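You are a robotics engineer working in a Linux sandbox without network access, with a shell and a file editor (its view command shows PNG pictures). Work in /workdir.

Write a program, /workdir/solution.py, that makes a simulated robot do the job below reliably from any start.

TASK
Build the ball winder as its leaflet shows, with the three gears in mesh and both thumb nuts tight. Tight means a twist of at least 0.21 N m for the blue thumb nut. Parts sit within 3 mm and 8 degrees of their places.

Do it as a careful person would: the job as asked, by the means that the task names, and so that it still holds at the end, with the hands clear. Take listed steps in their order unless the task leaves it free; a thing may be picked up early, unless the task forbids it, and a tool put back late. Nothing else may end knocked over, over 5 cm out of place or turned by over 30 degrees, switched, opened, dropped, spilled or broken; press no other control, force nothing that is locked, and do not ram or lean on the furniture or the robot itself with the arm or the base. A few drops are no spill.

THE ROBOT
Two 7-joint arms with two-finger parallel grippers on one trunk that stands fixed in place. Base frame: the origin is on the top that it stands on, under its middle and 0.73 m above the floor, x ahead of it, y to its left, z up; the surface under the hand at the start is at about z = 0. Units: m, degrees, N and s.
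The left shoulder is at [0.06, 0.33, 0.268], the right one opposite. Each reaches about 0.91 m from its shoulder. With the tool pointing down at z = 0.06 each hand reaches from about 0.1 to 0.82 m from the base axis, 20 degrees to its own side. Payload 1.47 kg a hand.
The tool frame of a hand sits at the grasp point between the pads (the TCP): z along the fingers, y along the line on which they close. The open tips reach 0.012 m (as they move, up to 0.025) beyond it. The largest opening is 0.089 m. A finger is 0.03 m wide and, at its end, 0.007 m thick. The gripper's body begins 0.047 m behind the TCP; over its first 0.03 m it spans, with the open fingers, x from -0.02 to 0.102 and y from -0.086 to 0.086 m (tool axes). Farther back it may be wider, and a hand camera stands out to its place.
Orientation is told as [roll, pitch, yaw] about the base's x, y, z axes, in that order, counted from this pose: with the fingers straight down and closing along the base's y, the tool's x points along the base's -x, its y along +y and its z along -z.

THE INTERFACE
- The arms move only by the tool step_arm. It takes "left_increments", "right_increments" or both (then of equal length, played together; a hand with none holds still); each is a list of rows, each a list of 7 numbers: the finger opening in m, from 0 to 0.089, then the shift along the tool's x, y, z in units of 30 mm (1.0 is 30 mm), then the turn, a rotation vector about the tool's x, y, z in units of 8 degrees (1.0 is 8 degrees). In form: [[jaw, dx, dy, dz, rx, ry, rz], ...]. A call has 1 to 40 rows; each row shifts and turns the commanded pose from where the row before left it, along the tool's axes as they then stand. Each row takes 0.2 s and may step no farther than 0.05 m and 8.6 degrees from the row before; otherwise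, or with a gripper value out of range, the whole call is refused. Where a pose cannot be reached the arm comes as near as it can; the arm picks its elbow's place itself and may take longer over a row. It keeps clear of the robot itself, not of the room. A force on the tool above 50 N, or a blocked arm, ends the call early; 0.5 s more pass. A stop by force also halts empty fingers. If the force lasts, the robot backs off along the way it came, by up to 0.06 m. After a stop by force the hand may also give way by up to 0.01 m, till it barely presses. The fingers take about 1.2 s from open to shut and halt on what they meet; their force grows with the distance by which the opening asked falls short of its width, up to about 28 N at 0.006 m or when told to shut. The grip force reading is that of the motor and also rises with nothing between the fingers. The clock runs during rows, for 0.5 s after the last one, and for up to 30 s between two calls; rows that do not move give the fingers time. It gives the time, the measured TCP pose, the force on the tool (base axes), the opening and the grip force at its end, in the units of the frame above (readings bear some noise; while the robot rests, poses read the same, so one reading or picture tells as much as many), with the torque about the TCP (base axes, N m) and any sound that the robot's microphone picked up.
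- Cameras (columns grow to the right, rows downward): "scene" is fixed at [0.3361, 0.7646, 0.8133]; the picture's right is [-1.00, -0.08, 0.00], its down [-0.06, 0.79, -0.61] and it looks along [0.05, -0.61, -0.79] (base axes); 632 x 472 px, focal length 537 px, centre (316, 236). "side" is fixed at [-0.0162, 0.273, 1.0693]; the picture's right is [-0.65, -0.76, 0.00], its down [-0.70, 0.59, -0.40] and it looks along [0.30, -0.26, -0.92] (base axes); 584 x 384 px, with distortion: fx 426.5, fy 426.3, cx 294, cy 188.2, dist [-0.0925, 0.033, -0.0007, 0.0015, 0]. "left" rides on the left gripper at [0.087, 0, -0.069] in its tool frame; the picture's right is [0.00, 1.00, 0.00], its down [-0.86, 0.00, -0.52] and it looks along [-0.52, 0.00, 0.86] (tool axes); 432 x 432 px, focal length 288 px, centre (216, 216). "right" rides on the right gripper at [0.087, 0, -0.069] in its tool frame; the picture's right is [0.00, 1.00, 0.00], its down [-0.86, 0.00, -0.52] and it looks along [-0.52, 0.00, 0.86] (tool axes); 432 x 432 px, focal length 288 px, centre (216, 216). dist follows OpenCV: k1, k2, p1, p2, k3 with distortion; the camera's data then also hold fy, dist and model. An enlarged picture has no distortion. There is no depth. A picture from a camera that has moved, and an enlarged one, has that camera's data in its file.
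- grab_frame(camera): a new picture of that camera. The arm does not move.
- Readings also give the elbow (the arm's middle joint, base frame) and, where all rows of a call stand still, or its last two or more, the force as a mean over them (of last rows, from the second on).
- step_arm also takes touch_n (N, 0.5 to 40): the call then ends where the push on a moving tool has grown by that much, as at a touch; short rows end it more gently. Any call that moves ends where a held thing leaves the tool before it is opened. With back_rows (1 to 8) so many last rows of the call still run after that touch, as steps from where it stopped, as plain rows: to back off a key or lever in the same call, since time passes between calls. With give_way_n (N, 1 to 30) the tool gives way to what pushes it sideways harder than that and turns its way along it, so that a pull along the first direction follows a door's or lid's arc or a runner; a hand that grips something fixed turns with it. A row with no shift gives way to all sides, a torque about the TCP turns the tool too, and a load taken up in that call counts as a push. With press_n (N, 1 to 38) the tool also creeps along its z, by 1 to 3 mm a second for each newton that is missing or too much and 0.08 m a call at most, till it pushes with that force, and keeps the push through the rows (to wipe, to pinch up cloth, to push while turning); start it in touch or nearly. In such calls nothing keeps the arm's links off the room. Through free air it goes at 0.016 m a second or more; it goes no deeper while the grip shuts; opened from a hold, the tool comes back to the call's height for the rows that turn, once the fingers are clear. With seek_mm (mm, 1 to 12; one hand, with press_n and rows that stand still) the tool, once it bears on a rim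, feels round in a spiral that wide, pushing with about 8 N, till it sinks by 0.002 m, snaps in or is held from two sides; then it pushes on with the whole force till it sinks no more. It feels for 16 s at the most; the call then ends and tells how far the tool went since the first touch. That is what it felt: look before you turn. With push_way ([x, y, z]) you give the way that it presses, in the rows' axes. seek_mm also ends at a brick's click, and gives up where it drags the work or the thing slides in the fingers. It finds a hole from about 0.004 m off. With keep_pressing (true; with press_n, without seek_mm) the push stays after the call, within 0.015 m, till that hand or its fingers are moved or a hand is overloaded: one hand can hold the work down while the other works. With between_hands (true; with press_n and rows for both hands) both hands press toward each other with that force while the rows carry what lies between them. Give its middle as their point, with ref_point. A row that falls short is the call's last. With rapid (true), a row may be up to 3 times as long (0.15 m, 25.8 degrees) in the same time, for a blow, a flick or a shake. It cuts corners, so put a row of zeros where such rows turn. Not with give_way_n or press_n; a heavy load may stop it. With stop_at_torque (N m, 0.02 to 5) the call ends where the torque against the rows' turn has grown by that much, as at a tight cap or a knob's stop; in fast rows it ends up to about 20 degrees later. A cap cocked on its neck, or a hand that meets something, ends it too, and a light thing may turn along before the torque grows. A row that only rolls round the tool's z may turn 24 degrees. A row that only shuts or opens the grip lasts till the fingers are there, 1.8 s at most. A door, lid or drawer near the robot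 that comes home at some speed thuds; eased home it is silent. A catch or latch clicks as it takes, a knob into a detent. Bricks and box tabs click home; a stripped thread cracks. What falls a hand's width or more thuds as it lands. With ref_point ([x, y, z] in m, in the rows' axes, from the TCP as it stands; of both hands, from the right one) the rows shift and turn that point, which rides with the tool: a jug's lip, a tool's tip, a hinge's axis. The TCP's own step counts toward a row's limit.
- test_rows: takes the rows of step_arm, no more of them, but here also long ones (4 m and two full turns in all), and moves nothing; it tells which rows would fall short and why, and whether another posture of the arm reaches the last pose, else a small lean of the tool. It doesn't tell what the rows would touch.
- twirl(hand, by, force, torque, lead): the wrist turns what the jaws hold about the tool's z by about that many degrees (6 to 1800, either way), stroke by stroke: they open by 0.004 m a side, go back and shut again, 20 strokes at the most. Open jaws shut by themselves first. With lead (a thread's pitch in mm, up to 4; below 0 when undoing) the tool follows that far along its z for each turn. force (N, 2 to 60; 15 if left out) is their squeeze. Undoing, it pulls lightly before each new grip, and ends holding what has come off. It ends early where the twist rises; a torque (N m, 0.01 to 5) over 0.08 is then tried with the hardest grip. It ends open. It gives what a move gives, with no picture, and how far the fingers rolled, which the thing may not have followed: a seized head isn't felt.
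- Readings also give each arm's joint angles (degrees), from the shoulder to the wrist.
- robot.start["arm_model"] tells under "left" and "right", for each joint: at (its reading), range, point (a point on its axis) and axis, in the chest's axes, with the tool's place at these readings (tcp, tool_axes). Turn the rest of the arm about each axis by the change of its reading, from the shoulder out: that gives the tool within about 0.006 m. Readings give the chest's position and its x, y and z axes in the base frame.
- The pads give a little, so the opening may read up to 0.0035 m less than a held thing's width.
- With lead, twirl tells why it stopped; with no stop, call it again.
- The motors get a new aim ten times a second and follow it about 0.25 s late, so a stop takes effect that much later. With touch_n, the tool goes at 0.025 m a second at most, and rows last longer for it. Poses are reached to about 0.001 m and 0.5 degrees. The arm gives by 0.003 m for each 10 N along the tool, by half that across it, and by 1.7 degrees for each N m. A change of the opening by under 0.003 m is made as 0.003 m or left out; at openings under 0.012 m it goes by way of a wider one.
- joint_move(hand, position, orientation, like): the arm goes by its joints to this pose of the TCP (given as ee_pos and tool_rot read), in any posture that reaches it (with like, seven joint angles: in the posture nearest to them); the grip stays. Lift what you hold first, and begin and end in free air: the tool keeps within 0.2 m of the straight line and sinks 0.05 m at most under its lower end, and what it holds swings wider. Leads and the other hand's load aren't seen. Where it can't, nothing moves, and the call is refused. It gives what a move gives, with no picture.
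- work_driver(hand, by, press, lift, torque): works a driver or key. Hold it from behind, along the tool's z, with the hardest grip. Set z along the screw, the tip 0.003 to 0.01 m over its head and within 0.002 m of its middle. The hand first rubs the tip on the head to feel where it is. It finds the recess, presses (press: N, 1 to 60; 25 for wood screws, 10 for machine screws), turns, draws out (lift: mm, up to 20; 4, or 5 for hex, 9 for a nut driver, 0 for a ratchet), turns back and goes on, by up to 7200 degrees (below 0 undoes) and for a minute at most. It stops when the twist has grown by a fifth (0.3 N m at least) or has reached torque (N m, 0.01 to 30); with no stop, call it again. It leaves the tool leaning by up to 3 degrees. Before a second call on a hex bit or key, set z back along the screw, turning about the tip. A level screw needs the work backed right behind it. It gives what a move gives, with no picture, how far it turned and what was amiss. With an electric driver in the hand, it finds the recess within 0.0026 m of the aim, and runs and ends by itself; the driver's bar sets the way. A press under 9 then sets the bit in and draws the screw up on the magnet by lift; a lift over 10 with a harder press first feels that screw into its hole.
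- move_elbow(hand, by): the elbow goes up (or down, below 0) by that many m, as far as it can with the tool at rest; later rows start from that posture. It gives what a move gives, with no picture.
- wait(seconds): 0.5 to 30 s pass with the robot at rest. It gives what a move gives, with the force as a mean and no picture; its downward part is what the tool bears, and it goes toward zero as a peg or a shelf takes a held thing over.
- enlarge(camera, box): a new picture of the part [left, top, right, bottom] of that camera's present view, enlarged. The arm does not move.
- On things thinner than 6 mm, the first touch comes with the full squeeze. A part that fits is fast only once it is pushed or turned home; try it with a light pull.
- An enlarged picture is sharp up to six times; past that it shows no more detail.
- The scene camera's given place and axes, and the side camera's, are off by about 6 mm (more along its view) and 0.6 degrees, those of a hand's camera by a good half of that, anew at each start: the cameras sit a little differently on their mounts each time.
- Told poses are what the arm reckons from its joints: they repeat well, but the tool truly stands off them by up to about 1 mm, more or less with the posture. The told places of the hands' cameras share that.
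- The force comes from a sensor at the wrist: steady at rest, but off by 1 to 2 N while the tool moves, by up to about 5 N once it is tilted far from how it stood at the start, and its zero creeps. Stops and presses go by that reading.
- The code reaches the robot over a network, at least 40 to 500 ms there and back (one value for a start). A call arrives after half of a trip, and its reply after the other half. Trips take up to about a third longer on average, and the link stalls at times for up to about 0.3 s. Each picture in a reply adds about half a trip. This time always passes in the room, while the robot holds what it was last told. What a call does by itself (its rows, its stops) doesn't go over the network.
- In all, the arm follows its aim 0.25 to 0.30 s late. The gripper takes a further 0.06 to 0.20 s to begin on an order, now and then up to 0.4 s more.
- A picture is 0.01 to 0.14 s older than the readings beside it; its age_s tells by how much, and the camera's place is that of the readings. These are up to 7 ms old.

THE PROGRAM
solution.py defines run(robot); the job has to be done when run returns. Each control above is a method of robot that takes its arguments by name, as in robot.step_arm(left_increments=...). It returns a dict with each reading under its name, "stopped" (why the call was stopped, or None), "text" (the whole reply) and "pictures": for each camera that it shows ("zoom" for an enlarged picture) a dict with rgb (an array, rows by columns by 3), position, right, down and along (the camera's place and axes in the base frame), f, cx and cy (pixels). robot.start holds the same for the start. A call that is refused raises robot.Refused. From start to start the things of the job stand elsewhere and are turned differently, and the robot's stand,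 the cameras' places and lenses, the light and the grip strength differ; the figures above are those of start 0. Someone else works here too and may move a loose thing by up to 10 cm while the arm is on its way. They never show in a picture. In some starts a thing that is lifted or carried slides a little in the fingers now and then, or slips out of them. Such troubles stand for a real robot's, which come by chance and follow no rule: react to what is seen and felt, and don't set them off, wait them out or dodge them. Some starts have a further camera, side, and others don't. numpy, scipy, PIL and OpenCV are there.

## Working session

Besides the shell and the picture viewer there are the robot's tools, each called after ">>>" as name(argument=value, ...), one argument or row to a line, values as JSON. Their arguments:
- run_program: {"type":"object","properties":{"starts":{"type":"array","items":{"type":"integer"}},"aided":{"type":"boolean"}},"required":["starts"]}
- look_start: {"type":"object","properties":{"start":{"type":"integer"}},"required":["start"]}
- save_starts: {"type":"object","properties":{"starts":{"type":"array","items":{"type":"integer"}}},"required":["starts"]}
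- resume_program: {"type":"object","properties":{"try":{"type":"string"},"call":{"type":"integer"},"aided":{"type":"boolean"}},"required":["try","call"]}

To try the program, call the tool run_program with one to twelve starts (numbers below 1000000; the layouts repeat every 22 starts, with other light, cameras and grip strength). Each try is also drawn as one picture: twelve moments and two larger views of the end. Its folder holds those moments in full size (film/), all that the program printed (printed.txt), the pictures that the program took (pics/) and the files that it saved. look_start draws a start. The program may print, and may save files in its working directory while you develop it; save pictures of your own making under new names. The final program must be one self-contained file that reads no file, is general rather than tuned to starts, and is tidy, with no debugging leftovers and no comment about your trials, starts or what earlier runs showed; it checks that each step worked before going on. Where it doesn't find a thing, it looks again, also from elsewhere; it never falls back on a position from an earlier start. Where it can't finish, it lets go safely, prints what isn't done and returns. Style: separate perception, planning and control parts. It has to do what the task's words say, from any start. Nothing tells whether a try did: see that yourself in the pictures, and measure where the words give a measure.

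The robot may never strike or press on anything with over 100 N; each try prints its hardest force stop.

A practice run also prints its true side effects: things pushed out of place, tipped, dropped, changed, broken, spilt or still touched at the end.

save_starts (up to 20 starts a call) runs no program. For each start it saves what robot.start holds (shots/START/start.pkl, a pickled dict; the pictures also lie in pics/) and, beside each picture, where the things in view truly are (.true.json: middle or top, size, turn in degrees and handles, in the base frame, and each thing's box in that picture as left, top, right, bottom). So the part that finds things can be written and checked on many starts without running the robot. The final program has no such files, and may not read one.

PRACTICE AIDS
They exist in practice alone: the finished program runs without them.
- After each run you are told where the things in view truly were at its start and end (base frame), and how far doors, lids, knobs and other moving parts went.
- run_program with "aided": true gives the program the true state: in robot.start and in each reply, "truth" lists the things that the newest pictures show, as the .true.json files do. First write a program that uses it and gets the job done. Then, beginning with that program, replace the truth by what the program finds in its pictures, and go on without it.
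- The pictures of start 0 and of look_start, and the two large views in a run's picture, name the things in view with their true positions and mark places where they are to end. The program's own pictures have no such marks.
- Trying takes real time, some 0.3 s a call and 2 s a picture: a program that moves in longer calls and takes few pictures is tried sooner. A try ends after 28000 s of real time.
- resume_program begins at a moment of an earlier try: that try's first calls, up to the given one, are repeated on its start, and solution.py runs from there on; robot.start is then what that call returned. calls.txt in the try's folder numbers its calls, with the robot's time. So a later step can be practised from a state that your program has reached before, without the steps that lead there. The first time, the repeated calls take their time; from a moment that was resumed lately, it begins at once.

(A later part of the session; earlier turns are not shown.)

>>> run_program(
  starts=[202,203,204,206,208,209,212,214],
)

```text
start 202: the program ran to its end; ended at 1812 s after 939 calls; force stops 0; side effects: none; picture: runs/036_start202/film.png
truly, at the start (base frame, m): flanged brass bush middle [0.187, 0.22, 0.024], turned 124.0 degrees; flanged brass bush middle [0.17, 0.114, 0.015], turned -179.0 degrees; flanged brass bush middle [0.423, 0.116, 0.024], turned 153.0 degrees; large crank gear middle [0.366, 0.354, 0.035], turned 178.0 degrees; white idler gear middle [0.487, 0.196, 0.022], turned 87.0 degrees; black spool gear middle [0.226, 0.297, 0.023], turned 18.0 degrees; steel axle washer middle [0.225, 0.03, 0.019], turned -90.0 degrees; steel axle washer middle [0.225, -0.03, 0.019], turned -90.0 degrees; crank grip middle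 [0.529, 0.299, 0.037], turned 86.0 degrees; slanted spool head middle [0.535, -0.367, 0.064], turned 145.0 degrees; spool disc middle [0.302, -0.319, 0.019], turned -145.0 degrees; winding spool middle [0.484, -0.302, 0.048], turned -110.0 degrees; wire yarn guide middle [0.335, -0.44, 0.08], turned -90.0 degrees; green tension post middle [0.501, -0.192, 0.035], turned -16.0 degrees; green tension post middle [0.173, -0.42, 0.026], turned 171.0 degrees; blue thumb nut middle [0.174, -0.135, 0.014], turned -18.0 degrees
truly, at the end (base frame, m): flanged brass bush middle [0.355, 0.012, 0.044], turned -151.0 degrees; flanged brass bush middle [0.356, -0.073, 0.044], turned 90.0 degrees; flanged brass bush middle [0.355, -0.126, 0.044], turned -113.0 degrees; large crank gear middle [0.355, 0.012, 0.059], turned -90.0 degrees; white idler gear middle [0.356, -0.073, 0.045], turned 171.0 degrees; black spool gear middle [0.356, -0.126, 0.047], turned 89.0 degrees; steel axle washer middle [0.356, 0.013, 0.06], turned 180.0 degrees; steel axle washer middle [0.356, -0.072, 0.06], turned 135.0 degrees; crank grip middle [0.355, 0.053, 0.072], turned -141.0 degrees; slanted spool head middle [0.356, -0.13, 0.104], turned -90.0 degrees; spool disc middle [0.356, -0.13, 0.114], turned -146.0 degrees; winding spool middle [0.356, -0.151, 0.158], turned 53.0 degrees; wire yarn guide middle [0.3, -0.186, 0.083], turned -90.0 degrees; green tension post middle [0.294, -0.142, 0.04], turned 59.0 degrees; green tension post middle [0.293, -0.1, 0.04], turned -38.0 degrees; blue thumb nut middle [0.356, 0.012, 0.072], turned 34.0 degrees
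The ball winder is built.

start 203: the program ran to its end; ended at 1636 s after 862 calls; force stops 0; side effects: none; picture: runs/036_start203/film.png
truly, at the start (base frame, m): flanged brass bush middle [0.179, 0.507, 0.024], turned -156.0 degrees; flanged brass bush middle [0.23, 0.455, 0.024], turned -5.0 degrees; flanged brass bush middle [0.428, 0.106, 0.024], turned -42.0 degrees; large crank gear middle [0.415, 0.319, 0.035], turned 2.0 degrees; white idler gear middle [0.47, 0.471, 0.022], turned -112.0 degrees; black spool gear middle [0.254, 0.535, 0.02], turned 98.0 degrees; steel axle washer middle [0.175, 0.18, 0.019], turned -90.0 degrees; steel axle washer middle [0.175, 0.12, 0.019], turned -90.0 degrees; crank grip middle [0.325, 0.514, 0.037], turned 63.0 degrees; slanted spool head middle [0.353, -0.203, 0.064], turned 17.0 degrees; spool disc middle [0.443, -0.015, 0.019], turned -96.0 degrees; winding spool middle [0.225, -0.258, 0.048], turned -93.0 degrees; wire yarn guide middle [0.285, -0.29, 0.08], turned -90.0 degrees; green tension post middle [0.31, -0.095, 0.035], turned 145.0 degrees; green tension post middle [0.18, -0.181, 0.035], turned 165.0 degrees; blue thumb nut middle [0.121, 0.201, 0.012], turned -130.0 degrees
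truly, at the end (base frame, m): flanged brass bush middle [0.305, 0.078, 0.044], turned 40.0 degrees; flanged brass bush middle [0.305, 0.162, 0.044], turned -51.0 degrees; flanged brass bush middle [0.306, 0.025, 0.044], turned -150.0 degrees; large crank gear middle [0.305, 0.162, 0.059], turned -90.0 degrees; white idler gear middle [0.305, 0.078, 0.045], turned -90.0 degrees; black spool gear middle [0.306, 0.025, 0.047], turned 90.0 degrees; steel axle washer middle [0.305, 0.077, 0.06], turned -117.0 degrees; crank grip middle [0.305, 0.202, 0.072], turned -58.0 degrees; slanted spool head middle [0.306, 0.021, 0.104], turned -90.0 degrees; spool disc middle [0.306, 0.021, 0.114], turned 147.0 degrees; winding spool middle [0.306, 0.0, 0.158], turned -125.0 degrees; wire yarn guide middle [0.249, -0.036, 0.083], turned 90.0 degrees; green tension post middle [0.243, 0.008, 0.04], turned 40.0 degrees; green tension post middle [0.243, 0.05, 0.04], turned -15.0 degrees; blue thumb nut middle [0.305, 0.162, 0.072], turned -64.0 degrees; blue thumb nut middle [0.305, 0.077, 0.072], turned -167.0 degrees
The ball winder is built.

start 204: the program ran to its end; ended at 1467 s after 807 calls; force stops 0; side effects: none; picture: runs/036_start204/film.png
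truly, at the start (base frame, m): flanged brass bush middle [0.358, 0.36, 0.024], turned 129.0 degrees; flanged brass bush middle [0.529, 0.293, 0.024], turned 113.0 degrees; flanged brass bush middle [0.448, 0.288, 0.024], turned -109.0 degrees; large crank gear middle [0.35, 0.26, 0.035], turned -90.0 degrees; white idler gear middle [0.19, 0.305, 0.022], turned -2.0 degrees; black spool gear middle [0.201, 0.215, 0.023], turned 87.0 degrees; steel axle washer middle [0.225, 0.08, 0.019], turned -90.0 degrees; steel axle washer middle [0.225, 0.02, 0.019], turned -90.0 degrees; crank grip middle [0.258, 0.348, 0.037], turned -98.0 degrees; slanted spool head middle [0.467, -0.168, 0.064], turned 19.0 degrees; spool disc middle [0.484, -0.434, 0.019], turned -117.0 degrees; winding spool middle [0.531, -0.285, 0.048], turned 148.0 degrees; wire yarn guide middle [0.335, -0.39, 0.08], turned -90.0 degrees; green tension post middle [0.229, -0.296, 0.035], turned -14.0 degrees; green tension post middle [0.28, -0.427, 0.035], turned 50.0 degrees; blue thumb nut middle [0.384, -0.205, 0.02], turned -36.0 degrees
truly, at the end (base frame, m): flanged brass bush middle [0.354, 0.062, 0.044], turned 39.0 degrees; flanged brass bush middle [0.355, -0.023, 0.044], turned -141.0 degrees; flanged brass bush middle [0.355, -0.076, 0.044], turned 26.0 degrees; large crank gear middle [0.354, 0.062, 0.059], turned -89.0 degrees; white idler gear middle [0.354, -0.023, 0.045], turned 90.0 degrees; black spool gear middle [0.355, -0.075, 0.047], turned 90.0 degrees; steel axle washer middle [0.355, -0.023, 0.06], turned -137.0 degrees; steel axle washer middle [0.354, 0.062, 0.06], turned 47.0 degrees; crank grip middle [0.354, 0.103, 0.072], turned 83.0 degrees; slanted spool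 head middle [0.355, -0.079, 0.104], turned -90.0 degrees; spool disc middle [0.354, -0.08, 0.114], turned 155.0 degrees; winding spool middle [0.355, -0.1, 0.158], turned -29.0 degrees; wire yarn guide middle [0.299, -0.137, 0.083], turned -91.0 degrees; green tension post middle [0.292, -0.093, 0.04], turned 134.0 degrees; green tension post middle [0.292, -0.05, 0.04], turned 50.0 degrees; blue thumb nut middle [0.355, -0.023, 0.072], turned 21.0 degrees
The ball winder is built.

start 206: the program ran to its end; ended at 1736 s after 814 calls; force stops 0; side effects: none; picture: runs/036_start206/film.png
truly, at the start (base frame, m): flanged brass bush middle [0.367, 0.363, 0.024], turned -53.0 degrees; flanged brass bush middle [0.537, 0.407, 0.024], turned -20.0 degrees; flanged brass bush middle [0.503, 0.094, 0.024], turned -95.0 degrees; large crank gear middle [0.446, 0.247, 0.035], turned 91.0 degrees; white idler gear middle [0.248, 0.405, 0.022], turned -46.0 degrees; black spool gear middle [0.254, 0.297, 0.023], turned 34.0 degrees; steel axle washer middle [0.225, 0.08, 0.019], turned -90.0 degrees; steel axle washer middle [0.225, 0.02, 0.019], turned -90.0 degrees; crank grip middle [0.234, 0.196, 0.037], turned -19.0 degrees; slanted spool head middle [0.504, -0.052, 0.064], turned 103.0 degrees; spool disc middle [0.532, -0.332, 0.019], turned -7.0 degrees; winding spool middle [0.291, -0.377, 0.048], turned 132.0 degrees; wire yarn guide middle [0.335, -0.39, 0.08], turned -90.0 degrees; green tension post middle [0.239, -0.399, 0.035], turned 149.0 degrees; green tension post middle [0.399, -0.447, 0.026], turned -78.0 degrees; blue thumb nut middle [0.405, -0.251, 0.02], turned 80.0 degrees
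truly, at the end (base frame, m): flanged brass bush middle [0.355, 0.062, 0.044], turned 151.0 degrees; flanged brass bush middle [0.355, -0.075, 0.044], turned -109.0 degrees; flanged brass bush middle [0.356, -0.022, 0.044], turned 176.0 degrees; large crank gear middle [0.356, 0.062, 0.059], turned -90.0 degrees; white idler gear middle [0.356, -0.023, 0.045], turned -168.0 degrees; black spool gear middle [0.355, -0.075, 0.047], turned 90.0 degrees; steel axle washer middle [0.356, -0.022, 0.06], turned -135.0 degrees; steel axle washer middle [0.355, 0.062, 0.06], turned 45.0 degrees; crank grip middle [0.356, 0.103, 0.072], turned -93.0 degrees; slanted spool head middle [0.355, -0.079, 0.104], turned -90.0 degrees; spool disc middle [0.355, -0.079, 0.114], turned -97.0 degrees; winding spool middle [0.356, -0.1, 0.158], turned 120.0 degrees; wire yarn guide middle [0.3, -0.135, 0.083], turned -90.0 degrees; green tension post middle [0.294, -0.049, 0.04], turned -17.0 degrees; green tension post middle [0.293, -0.091, 0.04], turned 147.0 degrees; blue thumb nut middle [0.355, -0.022, 0.072], turned 135.0 degrees
The ball winder is built.

start 208: the program ran to its end; ended at 2653 s after 1510 calls; force stops 0; side effects: none; picture: runs/036_start208/film.png
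truly, at the start (base frame, m): flanged brass bush middle [0.428, 0.399, 0.01], turned -30.0 degrees; flanged brass bush middle [0.172, 0.273, 0.019], turned -170.0 degrees; flanged brass bush middle [0.464, 0.122, 0.024], turned -14.0 degrees; large crank gear middle [0.296, 0.355, 0.035], turned 148.0 degrees; white idler gear middle [0.508, 0.34, 0.022], turned -146.0 degrees; black spool gear middle [0.193, 0.196, 0.023], turned 4.0 degrees; steel axle washer middle [0.225, 0.03, 0.019], turned -90.0 degrees; steel axle washer middle [0.225, -0.03, 0.019], turned -90.0 degrees; crank grip middle [0.261, 0.239, 0.037], turned 94.0 degrees; slanted spool head middle [0.339, -0.285, 0.064], turned 4.0 degrees; spool disc middle [0.466, -0.448, 0.019], turned -47.0 degrees; winding spool middle [0.272, -0.399, 0.048], turned -96.0 degrees; wire yarn guide middle [0.335, -0.44, 0.08], turned -90.0 degrees; green tension post middle [0.255, -0.455, 0.035], turned -47.0 degrees; green tension post middle [0.527, -0.191, 0.035], turned 122.0 degrees; blue thumb nut middle [0.203, -0.217, 0.02], turned -104.0 degrees
truly, at the end (base frame, m): flanged brass bush middle [0.356, 0.011, 0.044], turned 47.0 degrees; flanged brass bush middle [0.356, -0.074, 0.044], turned -105.0 degrees; flanged brass bush middle [0.356, -0.127, 0.044], turned 18.0 degrees; large crank gear middle [0.356, 0.011, 0.059], turned -91.0 degrees; white idler gear middle [0.363, 0.3, 0.022], turned 163.0 degrees; black spool gear middle [0.194, 0.195, 0.023], turned 5.0 degrees; steel axle washer middle [0.226, 0.029, 0.019], turned -90.0 degrees; steel axle washer middle [0.226, -0.031, 0.019], turned -90.0 degrees; crank grip middle [0.262, 0.238, 0.037], turned 94.0 degrees; slanted spool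 head middle [0.34, -0.286, 0.064], turned 4.0 degrees; spool disc middle [0.467, -0.449, 0.019], turned -46.0 degrees; winding spool middle [0.273, -0.4, 0.048], turned -96.0 degrees; wire yarn guide middle [0.336, -0.441, 0.08], turned -90.0 degrees; green tension post middle [0.256, -0.456, 0.035], turned -47.0 degrees; green tension post middle [0.528, -0.192, 0.035], turned 122.0 degrees; blue thumb nut middle [0.204, -0.218, 0.02], turned -104.0 degrees
Stopped: the idler gear does not go on.  Not done: idler gear, spool gear, washer on the idler axle, washer on the crank axle, thumb nut on the idler axle, thumb nut on the crank axle, crank grip, spool head, spool disc, winding spool, inner tension post, outer tension post, yarn guide.

start 209: the program ran to its end; ended at 2085 s after 1059 calls; force stops 0; side effects: none; picture: runs/036_start209/film.png
truly, at the start (base frame, m): flanged brass bush middle [0.151, 0.275, 0.01], turned -135.0 degrees; flanged brass bush middle [0.478, 0.216, 0.024], turned 49.0 degrees; flanged brass bush middle [0.386, 0.388, 0.024], turned -164.0 degrees; large crank gear middle [0.338, 0.3, 0.035], turned -91.0 degrees; white idler gear middle [0.509, 0.428, 0.022], turned -132.0 degrees; black spool gear middle [0.415, 0.457, 0.023], turned 9.0 degrees; steel axle washer middle [0.225, 0.13, 0.019], turned -90.0 degrees; steel axle washer middle [0.225, 0.07, 0.019], turned -90.0 degrees; crank grip middle [0.273, 0.416, 0.037], turned -42.0 degrees; slanted spool head middle [0.461, -0.224, 0.064], turned 109.0 degrees; spool disc middle [0.423, -0.386, 0.019], turned 4.0 degrees; winding spool middle [0.275, -0.214, 0.048], turned -36.0 degrees; wire yarn guide middle [0.335, -0.34, 0.08], turned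 -90.0 degrees; green tension post middle [0.485, -0.046, 0.035], turned -44.0 degrees; green tension post middle [0.509, -0.078, 0.035], turned 172.0 degrees; blue thumb nut middle [0.192, -0.217, 0.02], turned 141.0 degrees
truly, at the end (base frame, m): flanged brass bush middle [0.355, 0.112, 0.044], turned 33.0 degrees; flanged brass bush middle [0.355, -0.026, 0.044], turned 108.0 degrees; flanged brass bush middle [0.355, 0.027, 0.044], turned -28.0 degrees; large crank gear middle [0.355, 0.111, 0.059], turned -89.0 degrees; white idler gear middle [0.355, 0.027, 0.045], turned 65.0 degrees; black spool gear middle [0.355, -0.026, 0.047], turned 89.0 degrees; steel axle washer middle [0.355, 0.112, 0.06], turned 45.0 degrees; steel axle washer middle [0.355, 0.027, 0.06], turned 45.0 degrees; crank grip middle [0.354, 0.152, 0.072], turned -101.0 degrees; slanted spool head middle [0.355, -0.03, 0.104], turned -90.0 degrees; spool disc middle [0.355, -0.031, 0.114], turned 3.0 degrees; winding spool middle [0.355, -0.051, 0.158], turned -96.0 degrees; wire yarn guide middle [0.299, -0.086, 0.083], turned 90.0 degrees; green tension post middle [0.293, 0.0, 0.04], turned -120.0 degrees; green tension post middle [0.293, -0.042, 0.04], turned -97.0 degrees; blue thumb nut middle [0.355, 0.112, 0.072], turned 13.0 degrees
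The ball winder is built.

start 212: the program ran to its end; ended at 1627 s after 794 calls; force stops 0; side effects: none; picture: runs/036_start212/film.png
truly, at the start (base frame, m): flanged brass bush middle [0.451, 0.274, 0.024], turned 0.0 degrees; flanged brass bush middle [0.512, 0.248, 0.024], turned -89.0 degrees; flanged brass bush middle [0.186, 0.361, 0.024], turned 101.0 degrees; large crank gear middle [0.35, 0.26, 0.035], turned -90.0 degrees; white idler gear middle [0.536, 0.383, 0.022], turned -62.0 degrees; black spool gear middle [0.371, 0.383, 0.023], turned -79.0 degrees; steel axle washer middle [0.225, 0.08, 0.019], turned -90.0 degrees; steel axle washer middle [0.225, 0.02, 0.019], turned -90.0 degrees; crank grip middle [0.523, 0.094, 0.037], turned -92.0 degrees; slanted spool head middle [0.192, -0.228, 0.064], turned 152.0 degrees; spool disc middle [0.448, -0.423, 0.019], turned 11.0 degrees; winding spool middle [0.531, -0.263, 0.048], turned 61.0 degrees; wire yarn guide middle [0.335, -0.39, 0.08], turned -90.0 degrees; green tension post middle [0.331, -0.437, 0.035], turned -104.0 degrees; green tension post middle [0.327, -0.188, 0.035], turned 75.0 degrees; blue thumb nut middle [0.201, -0.135, 0.02], turned -22.0 degrees
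truly, at the end (base frame, m): flanged brass bush middle [0.355, -0.023, 0.044], turned -121.0 degrees; flanged brass bush middle [0.355, -0.076, 0.044], turned 91.0 degrees; flanged brass bush middle [0.355, 0.062, 0.044], turned 131.0 degrees; large crank gear middle [0.354, 0.062, 0.059], turned -90.0 degrees; white idler gear middle [0.355, -0.023, 0.045], turned -38.0 degrees; black spool gear middle [0.355, -0.075, 0.047], turned -90.0 degrees; steel axle washer middle [0.355, -0.023, 0.06], turned -121.0 degrees; steel axle washer middle [0.354, 0.062, 0.06], turned 46.0 degrees; crank grip middle [0.354, 0.103, 0.072], turned -61.0 degrees; slanted spool head middle [0.355, -0.079, 0.104], turned -90.0 degrees; spool disc middle [0.355, -0.08, 0.114], turned -61.0 degrees; winding spool middle [0.355, -0.1, 0.158], turned -121.0 degrees; wire yarn guide middle [0.299, -0.136, 0.083], turned -89.0 degrees; green tension post middle [0.292, -0.05, 0.04], turned -29.0 degrees; green tension post middle [0.292, -0.092, 0.04], turned 106.0 degrees; blue thumb nut middle [0.355, -0.023, 0.072], turned 29.0 degrees
The ball winder is built.

start 214: the program ran to its end; ended at 1778 s after 840 calls; force stops 0; side effects: none; picture: runs/036_start214/film.png
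truly, at the start (base frame, m): flanged brass bush middle [0.172, 0.249, 0.015], turned -67.0 degrees; flanged brass bush middle [0.228, 0.075, 0.024], turned 170.0 degrees; flanged brass bush middle [0.212, 0.385, 0.019], turned 176.0 degrees; large crank gear middle [0.338, 0.223, 0.035], turned 96.0 degrees; white idler gear middle [0.479, 0.132, 0.022], turned 54.0 degrees; black spool gear middle [0.357, 0.377, 0.021], turned 26.0 degrees; steel axle washer middle [0.225, 0.03, 0.019], turned -90.0 degrees; steel axle washer middle [0.225, -0.03, 0.019], turned -90.0 degrees; crank grip middle [0.526, 0.31, 0.037], turned -116.0 degrees; slanted spool head middle [0.473, -0.22, 0.064], turned 149.0 degrees; spool disc middle [0.44, -0.448, 0.019], turned -74.0 degrees; winding spool middle [0.343, -0.242, 0.048], turned 2.0 degrees; wire yarn guide middle [0.335, -0.44, 0.08], turned -90.0 degrees; green tension post middle [0.198, -0.275, 0.035], turned 25.0 degrees; green tension post middle [0.454, -0.101, 0.035], turned 76.0 degrees; blue thumb nut middle [0.437, -0.319, 0.02], turned -168.0 degrees
truly, at the end (base frame, m): flanged brass bush middle [0.355, 0.012, 0.044], turned -71.0 degrees; flanged brass bush middle [0.355, -0.125, 0.044], turned -151.0 degrees; flanged brass bush middle [0.355, -0.072, 0.044], turned 9.0 degrees; large crank gear middle [0.355, 0.012, 0.059], turned -92.0 degrees; white idler gear middle [0.355, -0.072, 0.045], turned -66.0 degrees; black spool gear middle [0.355, -0.125, 0.047], turned 180.0 degrees; steel axle washer middle [0.355, 0.012, 0.06], turned -180.0 degrees; steel axle washer middle [0.355, -0.072, 0.06], turned -60.0 degrees; crank grip middle [0.356, 0.053, 0.072], turned -125.0 degrees; slanted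 spool head middle [0.356, -0.129, 0.104], turned -90.0 degrees; spool disc middle [0.356, -0.13, 0.114], turned -170.0 degrees; winding spool middle [0.356, -0.15, 0.158], turned 109.0 degrees; wire yarn guide middle [0.299, -0.185, 0.083], turned -90.0 degrees; green tension post middle [0.293, -0.1, 0.04], turned 115.0 degrees; green tension post middle [0.293, -0.142, 0.04], turned -179.0 degrees; blue thumb nut middle [0.355, -0.072, 0.072], turned 27.0 degrees
The ball winder is built.
```

```bash
cd /workdir/runs/036_start208; wc notes.txt; cut -c1-220 notes.txt | tail -120
```

```text
  611  9773 55626 notes.txt
#1215 mate crank gear support 0.81 seen 440 (0.09 0.28 -0.05) tilt 0.11@-19 yaw -0.0
#1218 in hand idler gear support 0.70 (-0.14 0.13 -0.34) tilt 0.33@165 yaw -0.0
#1219 lined up (-0.36 -0.64 45.37) tilt 0.24@91 yaw -0.2 F [-1.6 -0.2 -0.3]
#1220 slid (-0.08 -0.09 28.17) tilt 0.22@66 yaw -0.2 dF [0.2 0.2 1.5] stopped in row 12 
#1221    pressed (354.80 -76.10 96.90) tilt 176.58@-91 yaw 82.7 [-0.4 -0.2  7.9] None
#1222    eased (354.80 -76.10 96.90) tilt 176.68@-90 yaw 82.7 [-1.4 -0.1  1.2] None
#1222 sought (0.87 0.18 28.17) tilt 0.43@81 yaw 0.4 dF [0.2 0.1 1.5] 
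#1223    pressed (355.40 -76.90 96.50) tilt 176.70@-96 yaw 82.7 [-6.1  6.  19.6] None
#1224    eased (355.20 -76.70 96.50) tilt 176.80@-97 yaw 82.6 [-1.5  0.1  1.5] None
#1224 pushed (0.33 0.14 27.78) tilt 0.19@153 yaw 0.3 dF [0.1 0.3 1.8] 
#1226 in hand idler gear support 0.70 (0.41 -0.15 0.50) tilt 0.77@170 yaw 0.5
#1226    left (0.42 -0.17 28.37) tilt 0.85@161 yaw 0.8
#1228 TROUBLE the idler gear does not go on
#1235 in hand idler gear support 0.81 (-0.02 0.04 0.35) tilt 0.49@-25 yaw -0.1
#1237 set down idler gear (365.02 299.66 8.90) tilt 0.00@0 yaw -150.0 (365.32 299.76 13.23) tilt 0.19@110 yaw -149.8 stopped in row 14 (left hand): the force on the tool changed by as much as was asked; the commanded pos
#1240 plan idler gear left direct cost 2.2 (0.00 0.00 38.38) tilt 180.00@0 yaw 105.0
#1259 study idler gear 3 score 0.81 support 0.84 (365.32 299.76 8.90) tilt 0.00@0 yaw -150.0 -> (368.10 299.66 10.35) tilt 0.10@107 yaw -149.8
#1259 plan idler gear left direct cost 2.3 (0.00 0.00 38.38) tilt 180.00@0 yaw 105.0
#1266 remeasure idler gear 4 score 0.81 0.83 support 0.84 0.86 (368.10 299.66 10.35) tilt 0.10@107 yaw -149.8 -> (368.11 299.86 10.27) tilt 0.00@126 yaw -149.8 OK
#1269 remeasure idler gear 5 score 0.81 0.79 support 0.84 0.81 (368.11 299.86 10.27) tilt 0.00@126 yaw -149.8 -> (368.03 300.42 10.25) tilt 0.00@121 yaw -149.8 OK
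#1272 gripped idler gear True opening 28.1 of 28.0 (-0.84 -0.10 38.85) tilt 179.90@-1 yaw 104.8 F [-1.4 -0.1  1.5]
#1275 in hand idler gear support 0.75 (-0.65 1.99 2.83) tilt 0.30@-161 yaw 0.1
#1277 REFUSED joint_move it found no way there; nothing moved
#1277 REFUSED joint_move it found no way there; nothing moved
#1283 POSTURE [ 32.   2.  14. 115. -13.  46. -10.] [ 20.   2.  26. 115. -14.  46.  -9.]
#1287 sight support 0.66 [0.55 -0.73 1.33] sd [0.08 0.14 0.18]
#1290 mate crank gear support 0.74 seen 284 (0.02 0.08 -0.43) tilt 0.23@179 yaw 0.0
#1293 in hand idler gear support 0.65 (-0.06 -0.12 -0.30) tilt 0.09@-50 yaw -0.1
#1294 lined up (-0.28 -0.14 45.87) tilt 0.14@-157 yaw 0.1 F [-1.2 -0.5  0.5]
#1295 slid (-0.57 0.01 28.97) tilt 0.16@165 yaw 0.1 dF [-0.5  0.8  1.3] stopped in row 12 
#1296    pressed (355.70 -74.40 73.00) tilt 179.59@-87 yaw -73.3 [-1.2  0.   1.1] stopped in row 5 (left hand): it sank and bears again, or is held from two sides; the commanded pose is now the measured one
#1297    eased (355.70 -74.80 73.00) tilt 179.49@-85 yaw -73.3 [-0.8  0.1  0.9] None
#1297 sought (-0.71 2.22 2.98) tilt 0.62@-108 yaw 0.3 dF [0.4 0.6 0.4] 
#1298    pressed (355.90 -76.10 69.80) tilt 179.40@-73 yaw -73.3 [-6.   5.3 17.3] None
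#1299    eased (355.90 -76.10 69.80) tilt 179.49@-85 yaw -73.3 [-1.1  0.2  1.3] None
#1299 pushed (-0.87 3.52 -0.22) tilt 0.62@-108 yaw 0.3 dF [0.1 0.7 0.8] 
#1301 in hand idler gear support 0.64 (0.29 -1.29 3.15) tilt 0.93@95 yaw -0.2
#1301    left (-0.58 2.20 2.92) tilt 0.43@130 yaw 0.1
#1309 sight support 0.75 [0.22 -1.83 1.40] sd [0.08 0.08 0.16]
#1312 mate crank gear support 0.81 seen 494 (0.07 -0.00 -0.05) tilt 0.12@-16 yaw -0.1
#1315 in hand idler gear support 0.70 (0.10 -0.13 -0.40) tilt 0.40@-62 yaw 0.1
#1316 lined up (0.19 0.03 45.36) tilt 0.14@-173 yaw -0.2 F [-1.2  0.3  0.4]
#1317 slid (0.68 -0.09 28.36) tilt 0.14@-173 yaw -0.2 dF [ 0.2 -0.2  0.8] stopped in row 13 
#1318    pressed (355.60 -71.40 69.90) tilt 179.78@-162 yaw 81.5 [-1.   0.3  1.6] stopped in row 5 (left hand): it sank and bears again, or is held from two sides; the commanded pose is now the measured one
#1319    eased (355.70 -71.60 69.90) tilt 179.78@-162 yaw 81.5 [-1.   0.1  1.2] None
#1319 sought (-1.11 2.92 2.56) tilt 0.64@91 yaw 0.6 dF [ 0.2 -0.2  0.8] 
#1320    pressed (355.90 -71.90 69.80) tilt 179.86@-144 yaw 81.5 [-6.6  6.4 18.7] None
#1321    eased (356.00 -71.90 69.80) tilt 179.78@-162 yaw 81.5 [-1.1  0.3  1.4] None
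#1321 pushed (-0.72 2.77 2.46) tilt 0.64@91 yaw 0.6 dF [0.1 0.  1. ] 
#1323 in hand idler gear support 0.61 (0.00 0.30 0.34) tilt 0.31@-103 yaw -0.2
#1323    left (-0.72 3.07 2.80) tilt 0.34@102 yaw 0.4
#1328 sight support 0.76 [0.61 -1.09 1.46] sd [0.07 0.07 0.16]
#1331 mate crank gear support 0.81 seen 489 (0.02 0.10 -0.08) tilt 0.16@-13 yaw 0.0
#1334 in hand idler gear support 0.70 (-0.04 -0.10 -0.21) tilt 0.37@-48 yaw -0.1
#1335 lined up (0.46 1.05 45.93) tilt 0.29@-124 yaw -0.2 F [-0.8  0.   0.6]
#1336 slid (-0.16 0.63 28.33) tilt 0.31@-97 yaw -0.2 dF [0.  0.5 0.9] stopped in row 12 
#1337    pressed (356.10 -70.80 69.60) tilt 179.80@-99 yaw 81.1 [-1.   0.3  1.9] stopped in row 5 (left hand): it sank and bears again, or is held from two sides; the commanded pose is now the measured one
#1338    eased (356.20 -71.00 69.70) tilt 179.80@-99 yaw 81.1 [-1.1  0.2  0.9] None
#1338 sought (-0.88 3.02 2.43) tilt 0.12@113 yaw -0.1 dF [-0.3  0.2  0.3] 
#1339    pressed (356.40 -71.90 69.70) tilt 179.90@-99 yaw 81.0 [-6.5  7.1 20.4] None
#1340    eased (356.40 -71.90 69.70) tilt 179.80@-99 yaw 81.1 [-1.   0.6  1.5] None
#1340 pushed (-0.33 2.28 2.43) tilt 0.12@113 yaw -0.1 dF [-0.2  0.6  0.9] 
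#1342 in hand idler gear support 0.60 (0.02 0.12 0.23) tilt 0.34@129 yaw -0.0
#1342    left (-0.30 2.40 2.76) tilt 0.46@125 yaw -0.1
#1344 TROUBLE the idler gear does not go on
#1347 REFUSED joint_move it found no way there; nothing moved
#1355 in hand idler gear support 0.73 (-0.12 0.31 0.31) tilt 0.25@-55 yaw -0.2
#1357 set down idler gear (365.02 299.66 8.90) tilt 0.00@0 yaw -135.0 (365.40 299.46 13.20) tilt 0.12@123 yaw -135.1 stopped in row 14 (left hand): the force on the tool changed by as much as was asked; the commanded pos
#1360 plan idler gear left direct cost 2.2 (0.00 0.00 38.38) tilt 180.00@0 yaw -60.0
#1377 study idler gear 3 score 0.83 support 0.84 (365.40 299.46 8.90) tilt 0.00@0 yaw -135.0 -> (363.84 299.79 10.19) tilt 0.04@66 yaw -135.1
#1377 plan idler gear left direct cost 2.2 (0.00 0.00 38.38) tilt 180.00@0 yaw 15.0
#1385 remeasure idler gear 4 score 0.83 0.84 support 0.85 0.88 (363.84 299.79 10.19) tilt 0.04@66 yaw -135.1 -> (364.09 300.33 10.14) tilt 0.00@35 yaw -135.1 OK
#1388 remeasure idler gear 5 score 0.83 0.83 support 0.85 0.82 (364.09 300.33 10.14) tilt 0.00@35 yaw -135.1 -> (364.19 300.50 10.13) tilt 0.00@36 yaw -135.1 OK
#1391 gripped idler gear True opening 26.7 of 28.0 (0.16 -0.05 38.47) tilt 179.90@-179 yaw 15.1 F [-1.  -0.1  1.4]
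#1394 in hand idler gear support 0.80 (1.90 0.69 2.93) tilt 0.15@171 yaw 0.3
#1397 REFUSED joint_move it found no way there; nothing moved
#1404 sight support 0.78 [0.70 -1.01 1.21] sd [0.08 0.07 0.16]
#1407 mate crank gear support 0.78 seen 505 (0.00 0.02 0.01) tilt 0.32@-65 yaw 0.0
#1410 in hand idler gear support 0.70 (-0.53 -0.14 -0.63) tilt 0.07@58 yaw 0.2
#1411 lined up (0.62 0.16 45.15) tilt 0.30@144 yaw 0.3 F [-1.2 -0.2  0.7]
#1412 slid (0.18 -0.37 28.84) tilt 0.03@88 yaw -0.0 dF [-0.2  0.   0.5] stopped in row 12 
#1413    pressed (356.90 -76.80 98.10) tilt 179.68@175 yaw 66.7 [-5.3  2.4 11.5] None
#1414    eased (356.80 -76.80 98.20) tilt 179.68@175 yaw 66.7 [-1.4 -0.1  1.8] None
#1414 sought (0.08 -1.73 28.45) tilt 0.19@-105 yaw -1.0 dF [-0.2  0.1  1.1] 
#1415    pressed (356.90 -77.30 97.60) tilt 179.46@178 yaw 66.6 [-6.9  7.1 19.8] None
#1416    eased (356.80 -77.20 97.80) tilt 179.46@179 yaw 66.7 [-1.6 -0.3  2. ] None
#1416 pushed (-0.33 -1.87 28.04) tilt 0.37@-75 yaw -1.0 dF [-0.4 -0.1  1.3] 
#1418 in hand idler gear support 0.66 (1.24 0.65 0.53) tilt 3.59@-150 yaw 1.1
#1418    left (0.92 -1.24 28.58) tilt 3.70@-145 yaw -0.0
#1424 sight support 0.73 [0.76 -1.56 1.41] sd [0.07 0.08 0.16]
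#1427 mate crank gear support 0.80 seen 446 (0.08 0.13 0.03) tilt 0.17@-12 yaw 0.0
#1430 in hand idler gear support 0.70 (-0.03 0.04 -0.04) tilt 0.25@-77 yaw -0.1
#1431 lined up (-0.08 0.31 45.83) tilt 0.24@-114 yaw -0.1 F [-1.2 -0.3  0.9]
#1432 slid (0.13 -0.20 28.43) tilt 0.32@-103 yaw -0.1 dF [0.  0.2 0.6] stopped in row 12 
#1433    pressed (355.90 -72.60 72.00) tilt 175.45@-79 yaw 92.0 [-1.4 -0.1  1.7] stopped in row 5 (left hand): it sank and bears again, or is held from two sides; the commanded pose is now the measured one
#1434    eased (355.90 -72.60 72.00) tilt 175.45@-79 yaw 92.0 [-1.  -0.3  1.3] None
#1434 sought (2.33 0.37 2.42) tilt 0.94@-11 yaw -0.2 dF [0.2 0.  0.4] 
#1435    pressed (356.10 -72.90 71.90) tilt 175.36@-81 yaw 92.0 [-7.2  7.9 19.7] None
#1436    eased (355.90 -72.90 72.00) tilt 175.35@-79 yaw 92.0 [-1.4  0.   1.4] None
#1436 pushed (1.97 0.30 2.42) tilt 1.03@-9 yaw -0.2 dF [-0.2  0.3  0.5] 
#1438 in hand idler gear support 0.59 (0.51 -0.07 0.37) tilt 1.04@162 yaw 0.5
#1438    left (2.51 0.12 2.78) tilt 0.17@78 yaw 0.3
#1444 sight support 0.67 [0.86 -1.67 1.25] sd [0.08 0.08 0.17]
#1447 mate crank gear support 0.82 seen 436 (0.12 0.19 0.04) tilt 0.17@-25 yaw -0.0
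#1450 in hand idler gear support 0.68 (-0.02 0.02 -0.15) tilt 0.43@-156 yaw -0.0
#1451 lined up (-0.15 0.13 45.69) tilt 0.17@38 yaw -0.0 F [-1.2 -0.4  0.8]
#1452 slid (-0.17 -0.29 29.69) tilt 0.17@38 yaw -0.1 dF [ 0.  -0.2 -0.2] stopped in row 12 
#1453    pressed (356.00 -72.00 71.90) tilt 174.30@-90 yaw 91.8 [-1.3 -0.3  1.4] stopped in row 5 (left hand): it sank and bears again, or is held from two sides; the commanded pose is now the measured one
#1454    eased (356.10 -72.10 71.90) tilt 174.30@-90 yaw 91.8 [-1.3 -0.3  1.4] None
#1454 sought (2.60 0.71 2.69) tilt 1.12@-35 yaw 0.0 dF [-0.1  0.1  0.6] 
#1455    pressed (356.30 -72.50 71.50) tilt 174.00@-89 yaw 91.6 [-7.4  6.6 19.5] None
#1456    eased (356.30 -72.50 71.50) tilt 174.00@-89 yaw 91.6 [-1.2 -0.4  1.2] None
#1456 pushed (2.08 0.33 2.29) tilt 1.28@-22 yaw -0.2 dF [0.  0.  0.4] 
#1458 in hand idler gear support 0.58 (0.63 -0.07 0.46) tilt 1.27@163 yaw 0.3
#1458    left (2.72 0.25 2.74) tilt 0.09@-103 yaw 0.1
#1460 TROUBLE the idler gear does not go on
#1465 in hand idler gear support 0.76 (0.48 0.11 0.42) tilt 0.27@150 yaw 0.0
#1467 set down idler gear (365.02 299.66 8.90) tilt 0.00@0 yaw -30.0 (365.55 299.31 13.09) tilt 0.13@-126 yaw -30.0 stopped in row 14 (left hand): the force on the tool changed by as much as was asked; the commanded pose
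#1470 plan idler gear left direct cost 2.2 (0.00 0.00 38.38) tilt 180.00@0 yaw 15.0
#1489 study idler gear 3 score 0.83 support 0.83 (365.55 299.31 8.90) tilt 0.00@0 yaw -30.0 -> (363.26 298.99 10.12) tilt 0.09@102 yaw -30.2
```

```bash
cd /workdir/runs; for d in 036_*; do echo $d; grep -E "TROUBLE|RECOVER|SHOVE|CRASH" $d/notes.txt | cut -c1-200; done
```

```text
036_start202
#139 TROUBLE the brass bush does not lie as it did
#481 TROUBLE the thumb nut slipped from the fingers
036_start203
#124 TROUBLE the brass bush does not lie as it did
036_start204
#568 TROUBLE the spool disc does not lie as it did
036_start206
036_start208
#194 TROUBLE the brass bush does not go on
#350 TROUBLE there is no way to set the brass bush down as it is held
#489 TROUBLE the crank gear does not go on
#641 TROUBLE the idler gear does not go on
#758 TROUBLE the idler gear does not go on
#876 TROUBLE the idler gear does not go on
#994 TROUBLE the idler gear does not go on
#1108 TROUBLE the idler gear does not go on
#1228 TROUBLE the idler gear does not go on
#1344 TROUBLE the idler gear does not go on
#1460 TROUBLE the idler gear does not go on
036_start209
#327 TROUBLE the brass bush does not lie as it did
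#922 TROUBLE the winding spool does not sit right
036_start212
036_start214
```

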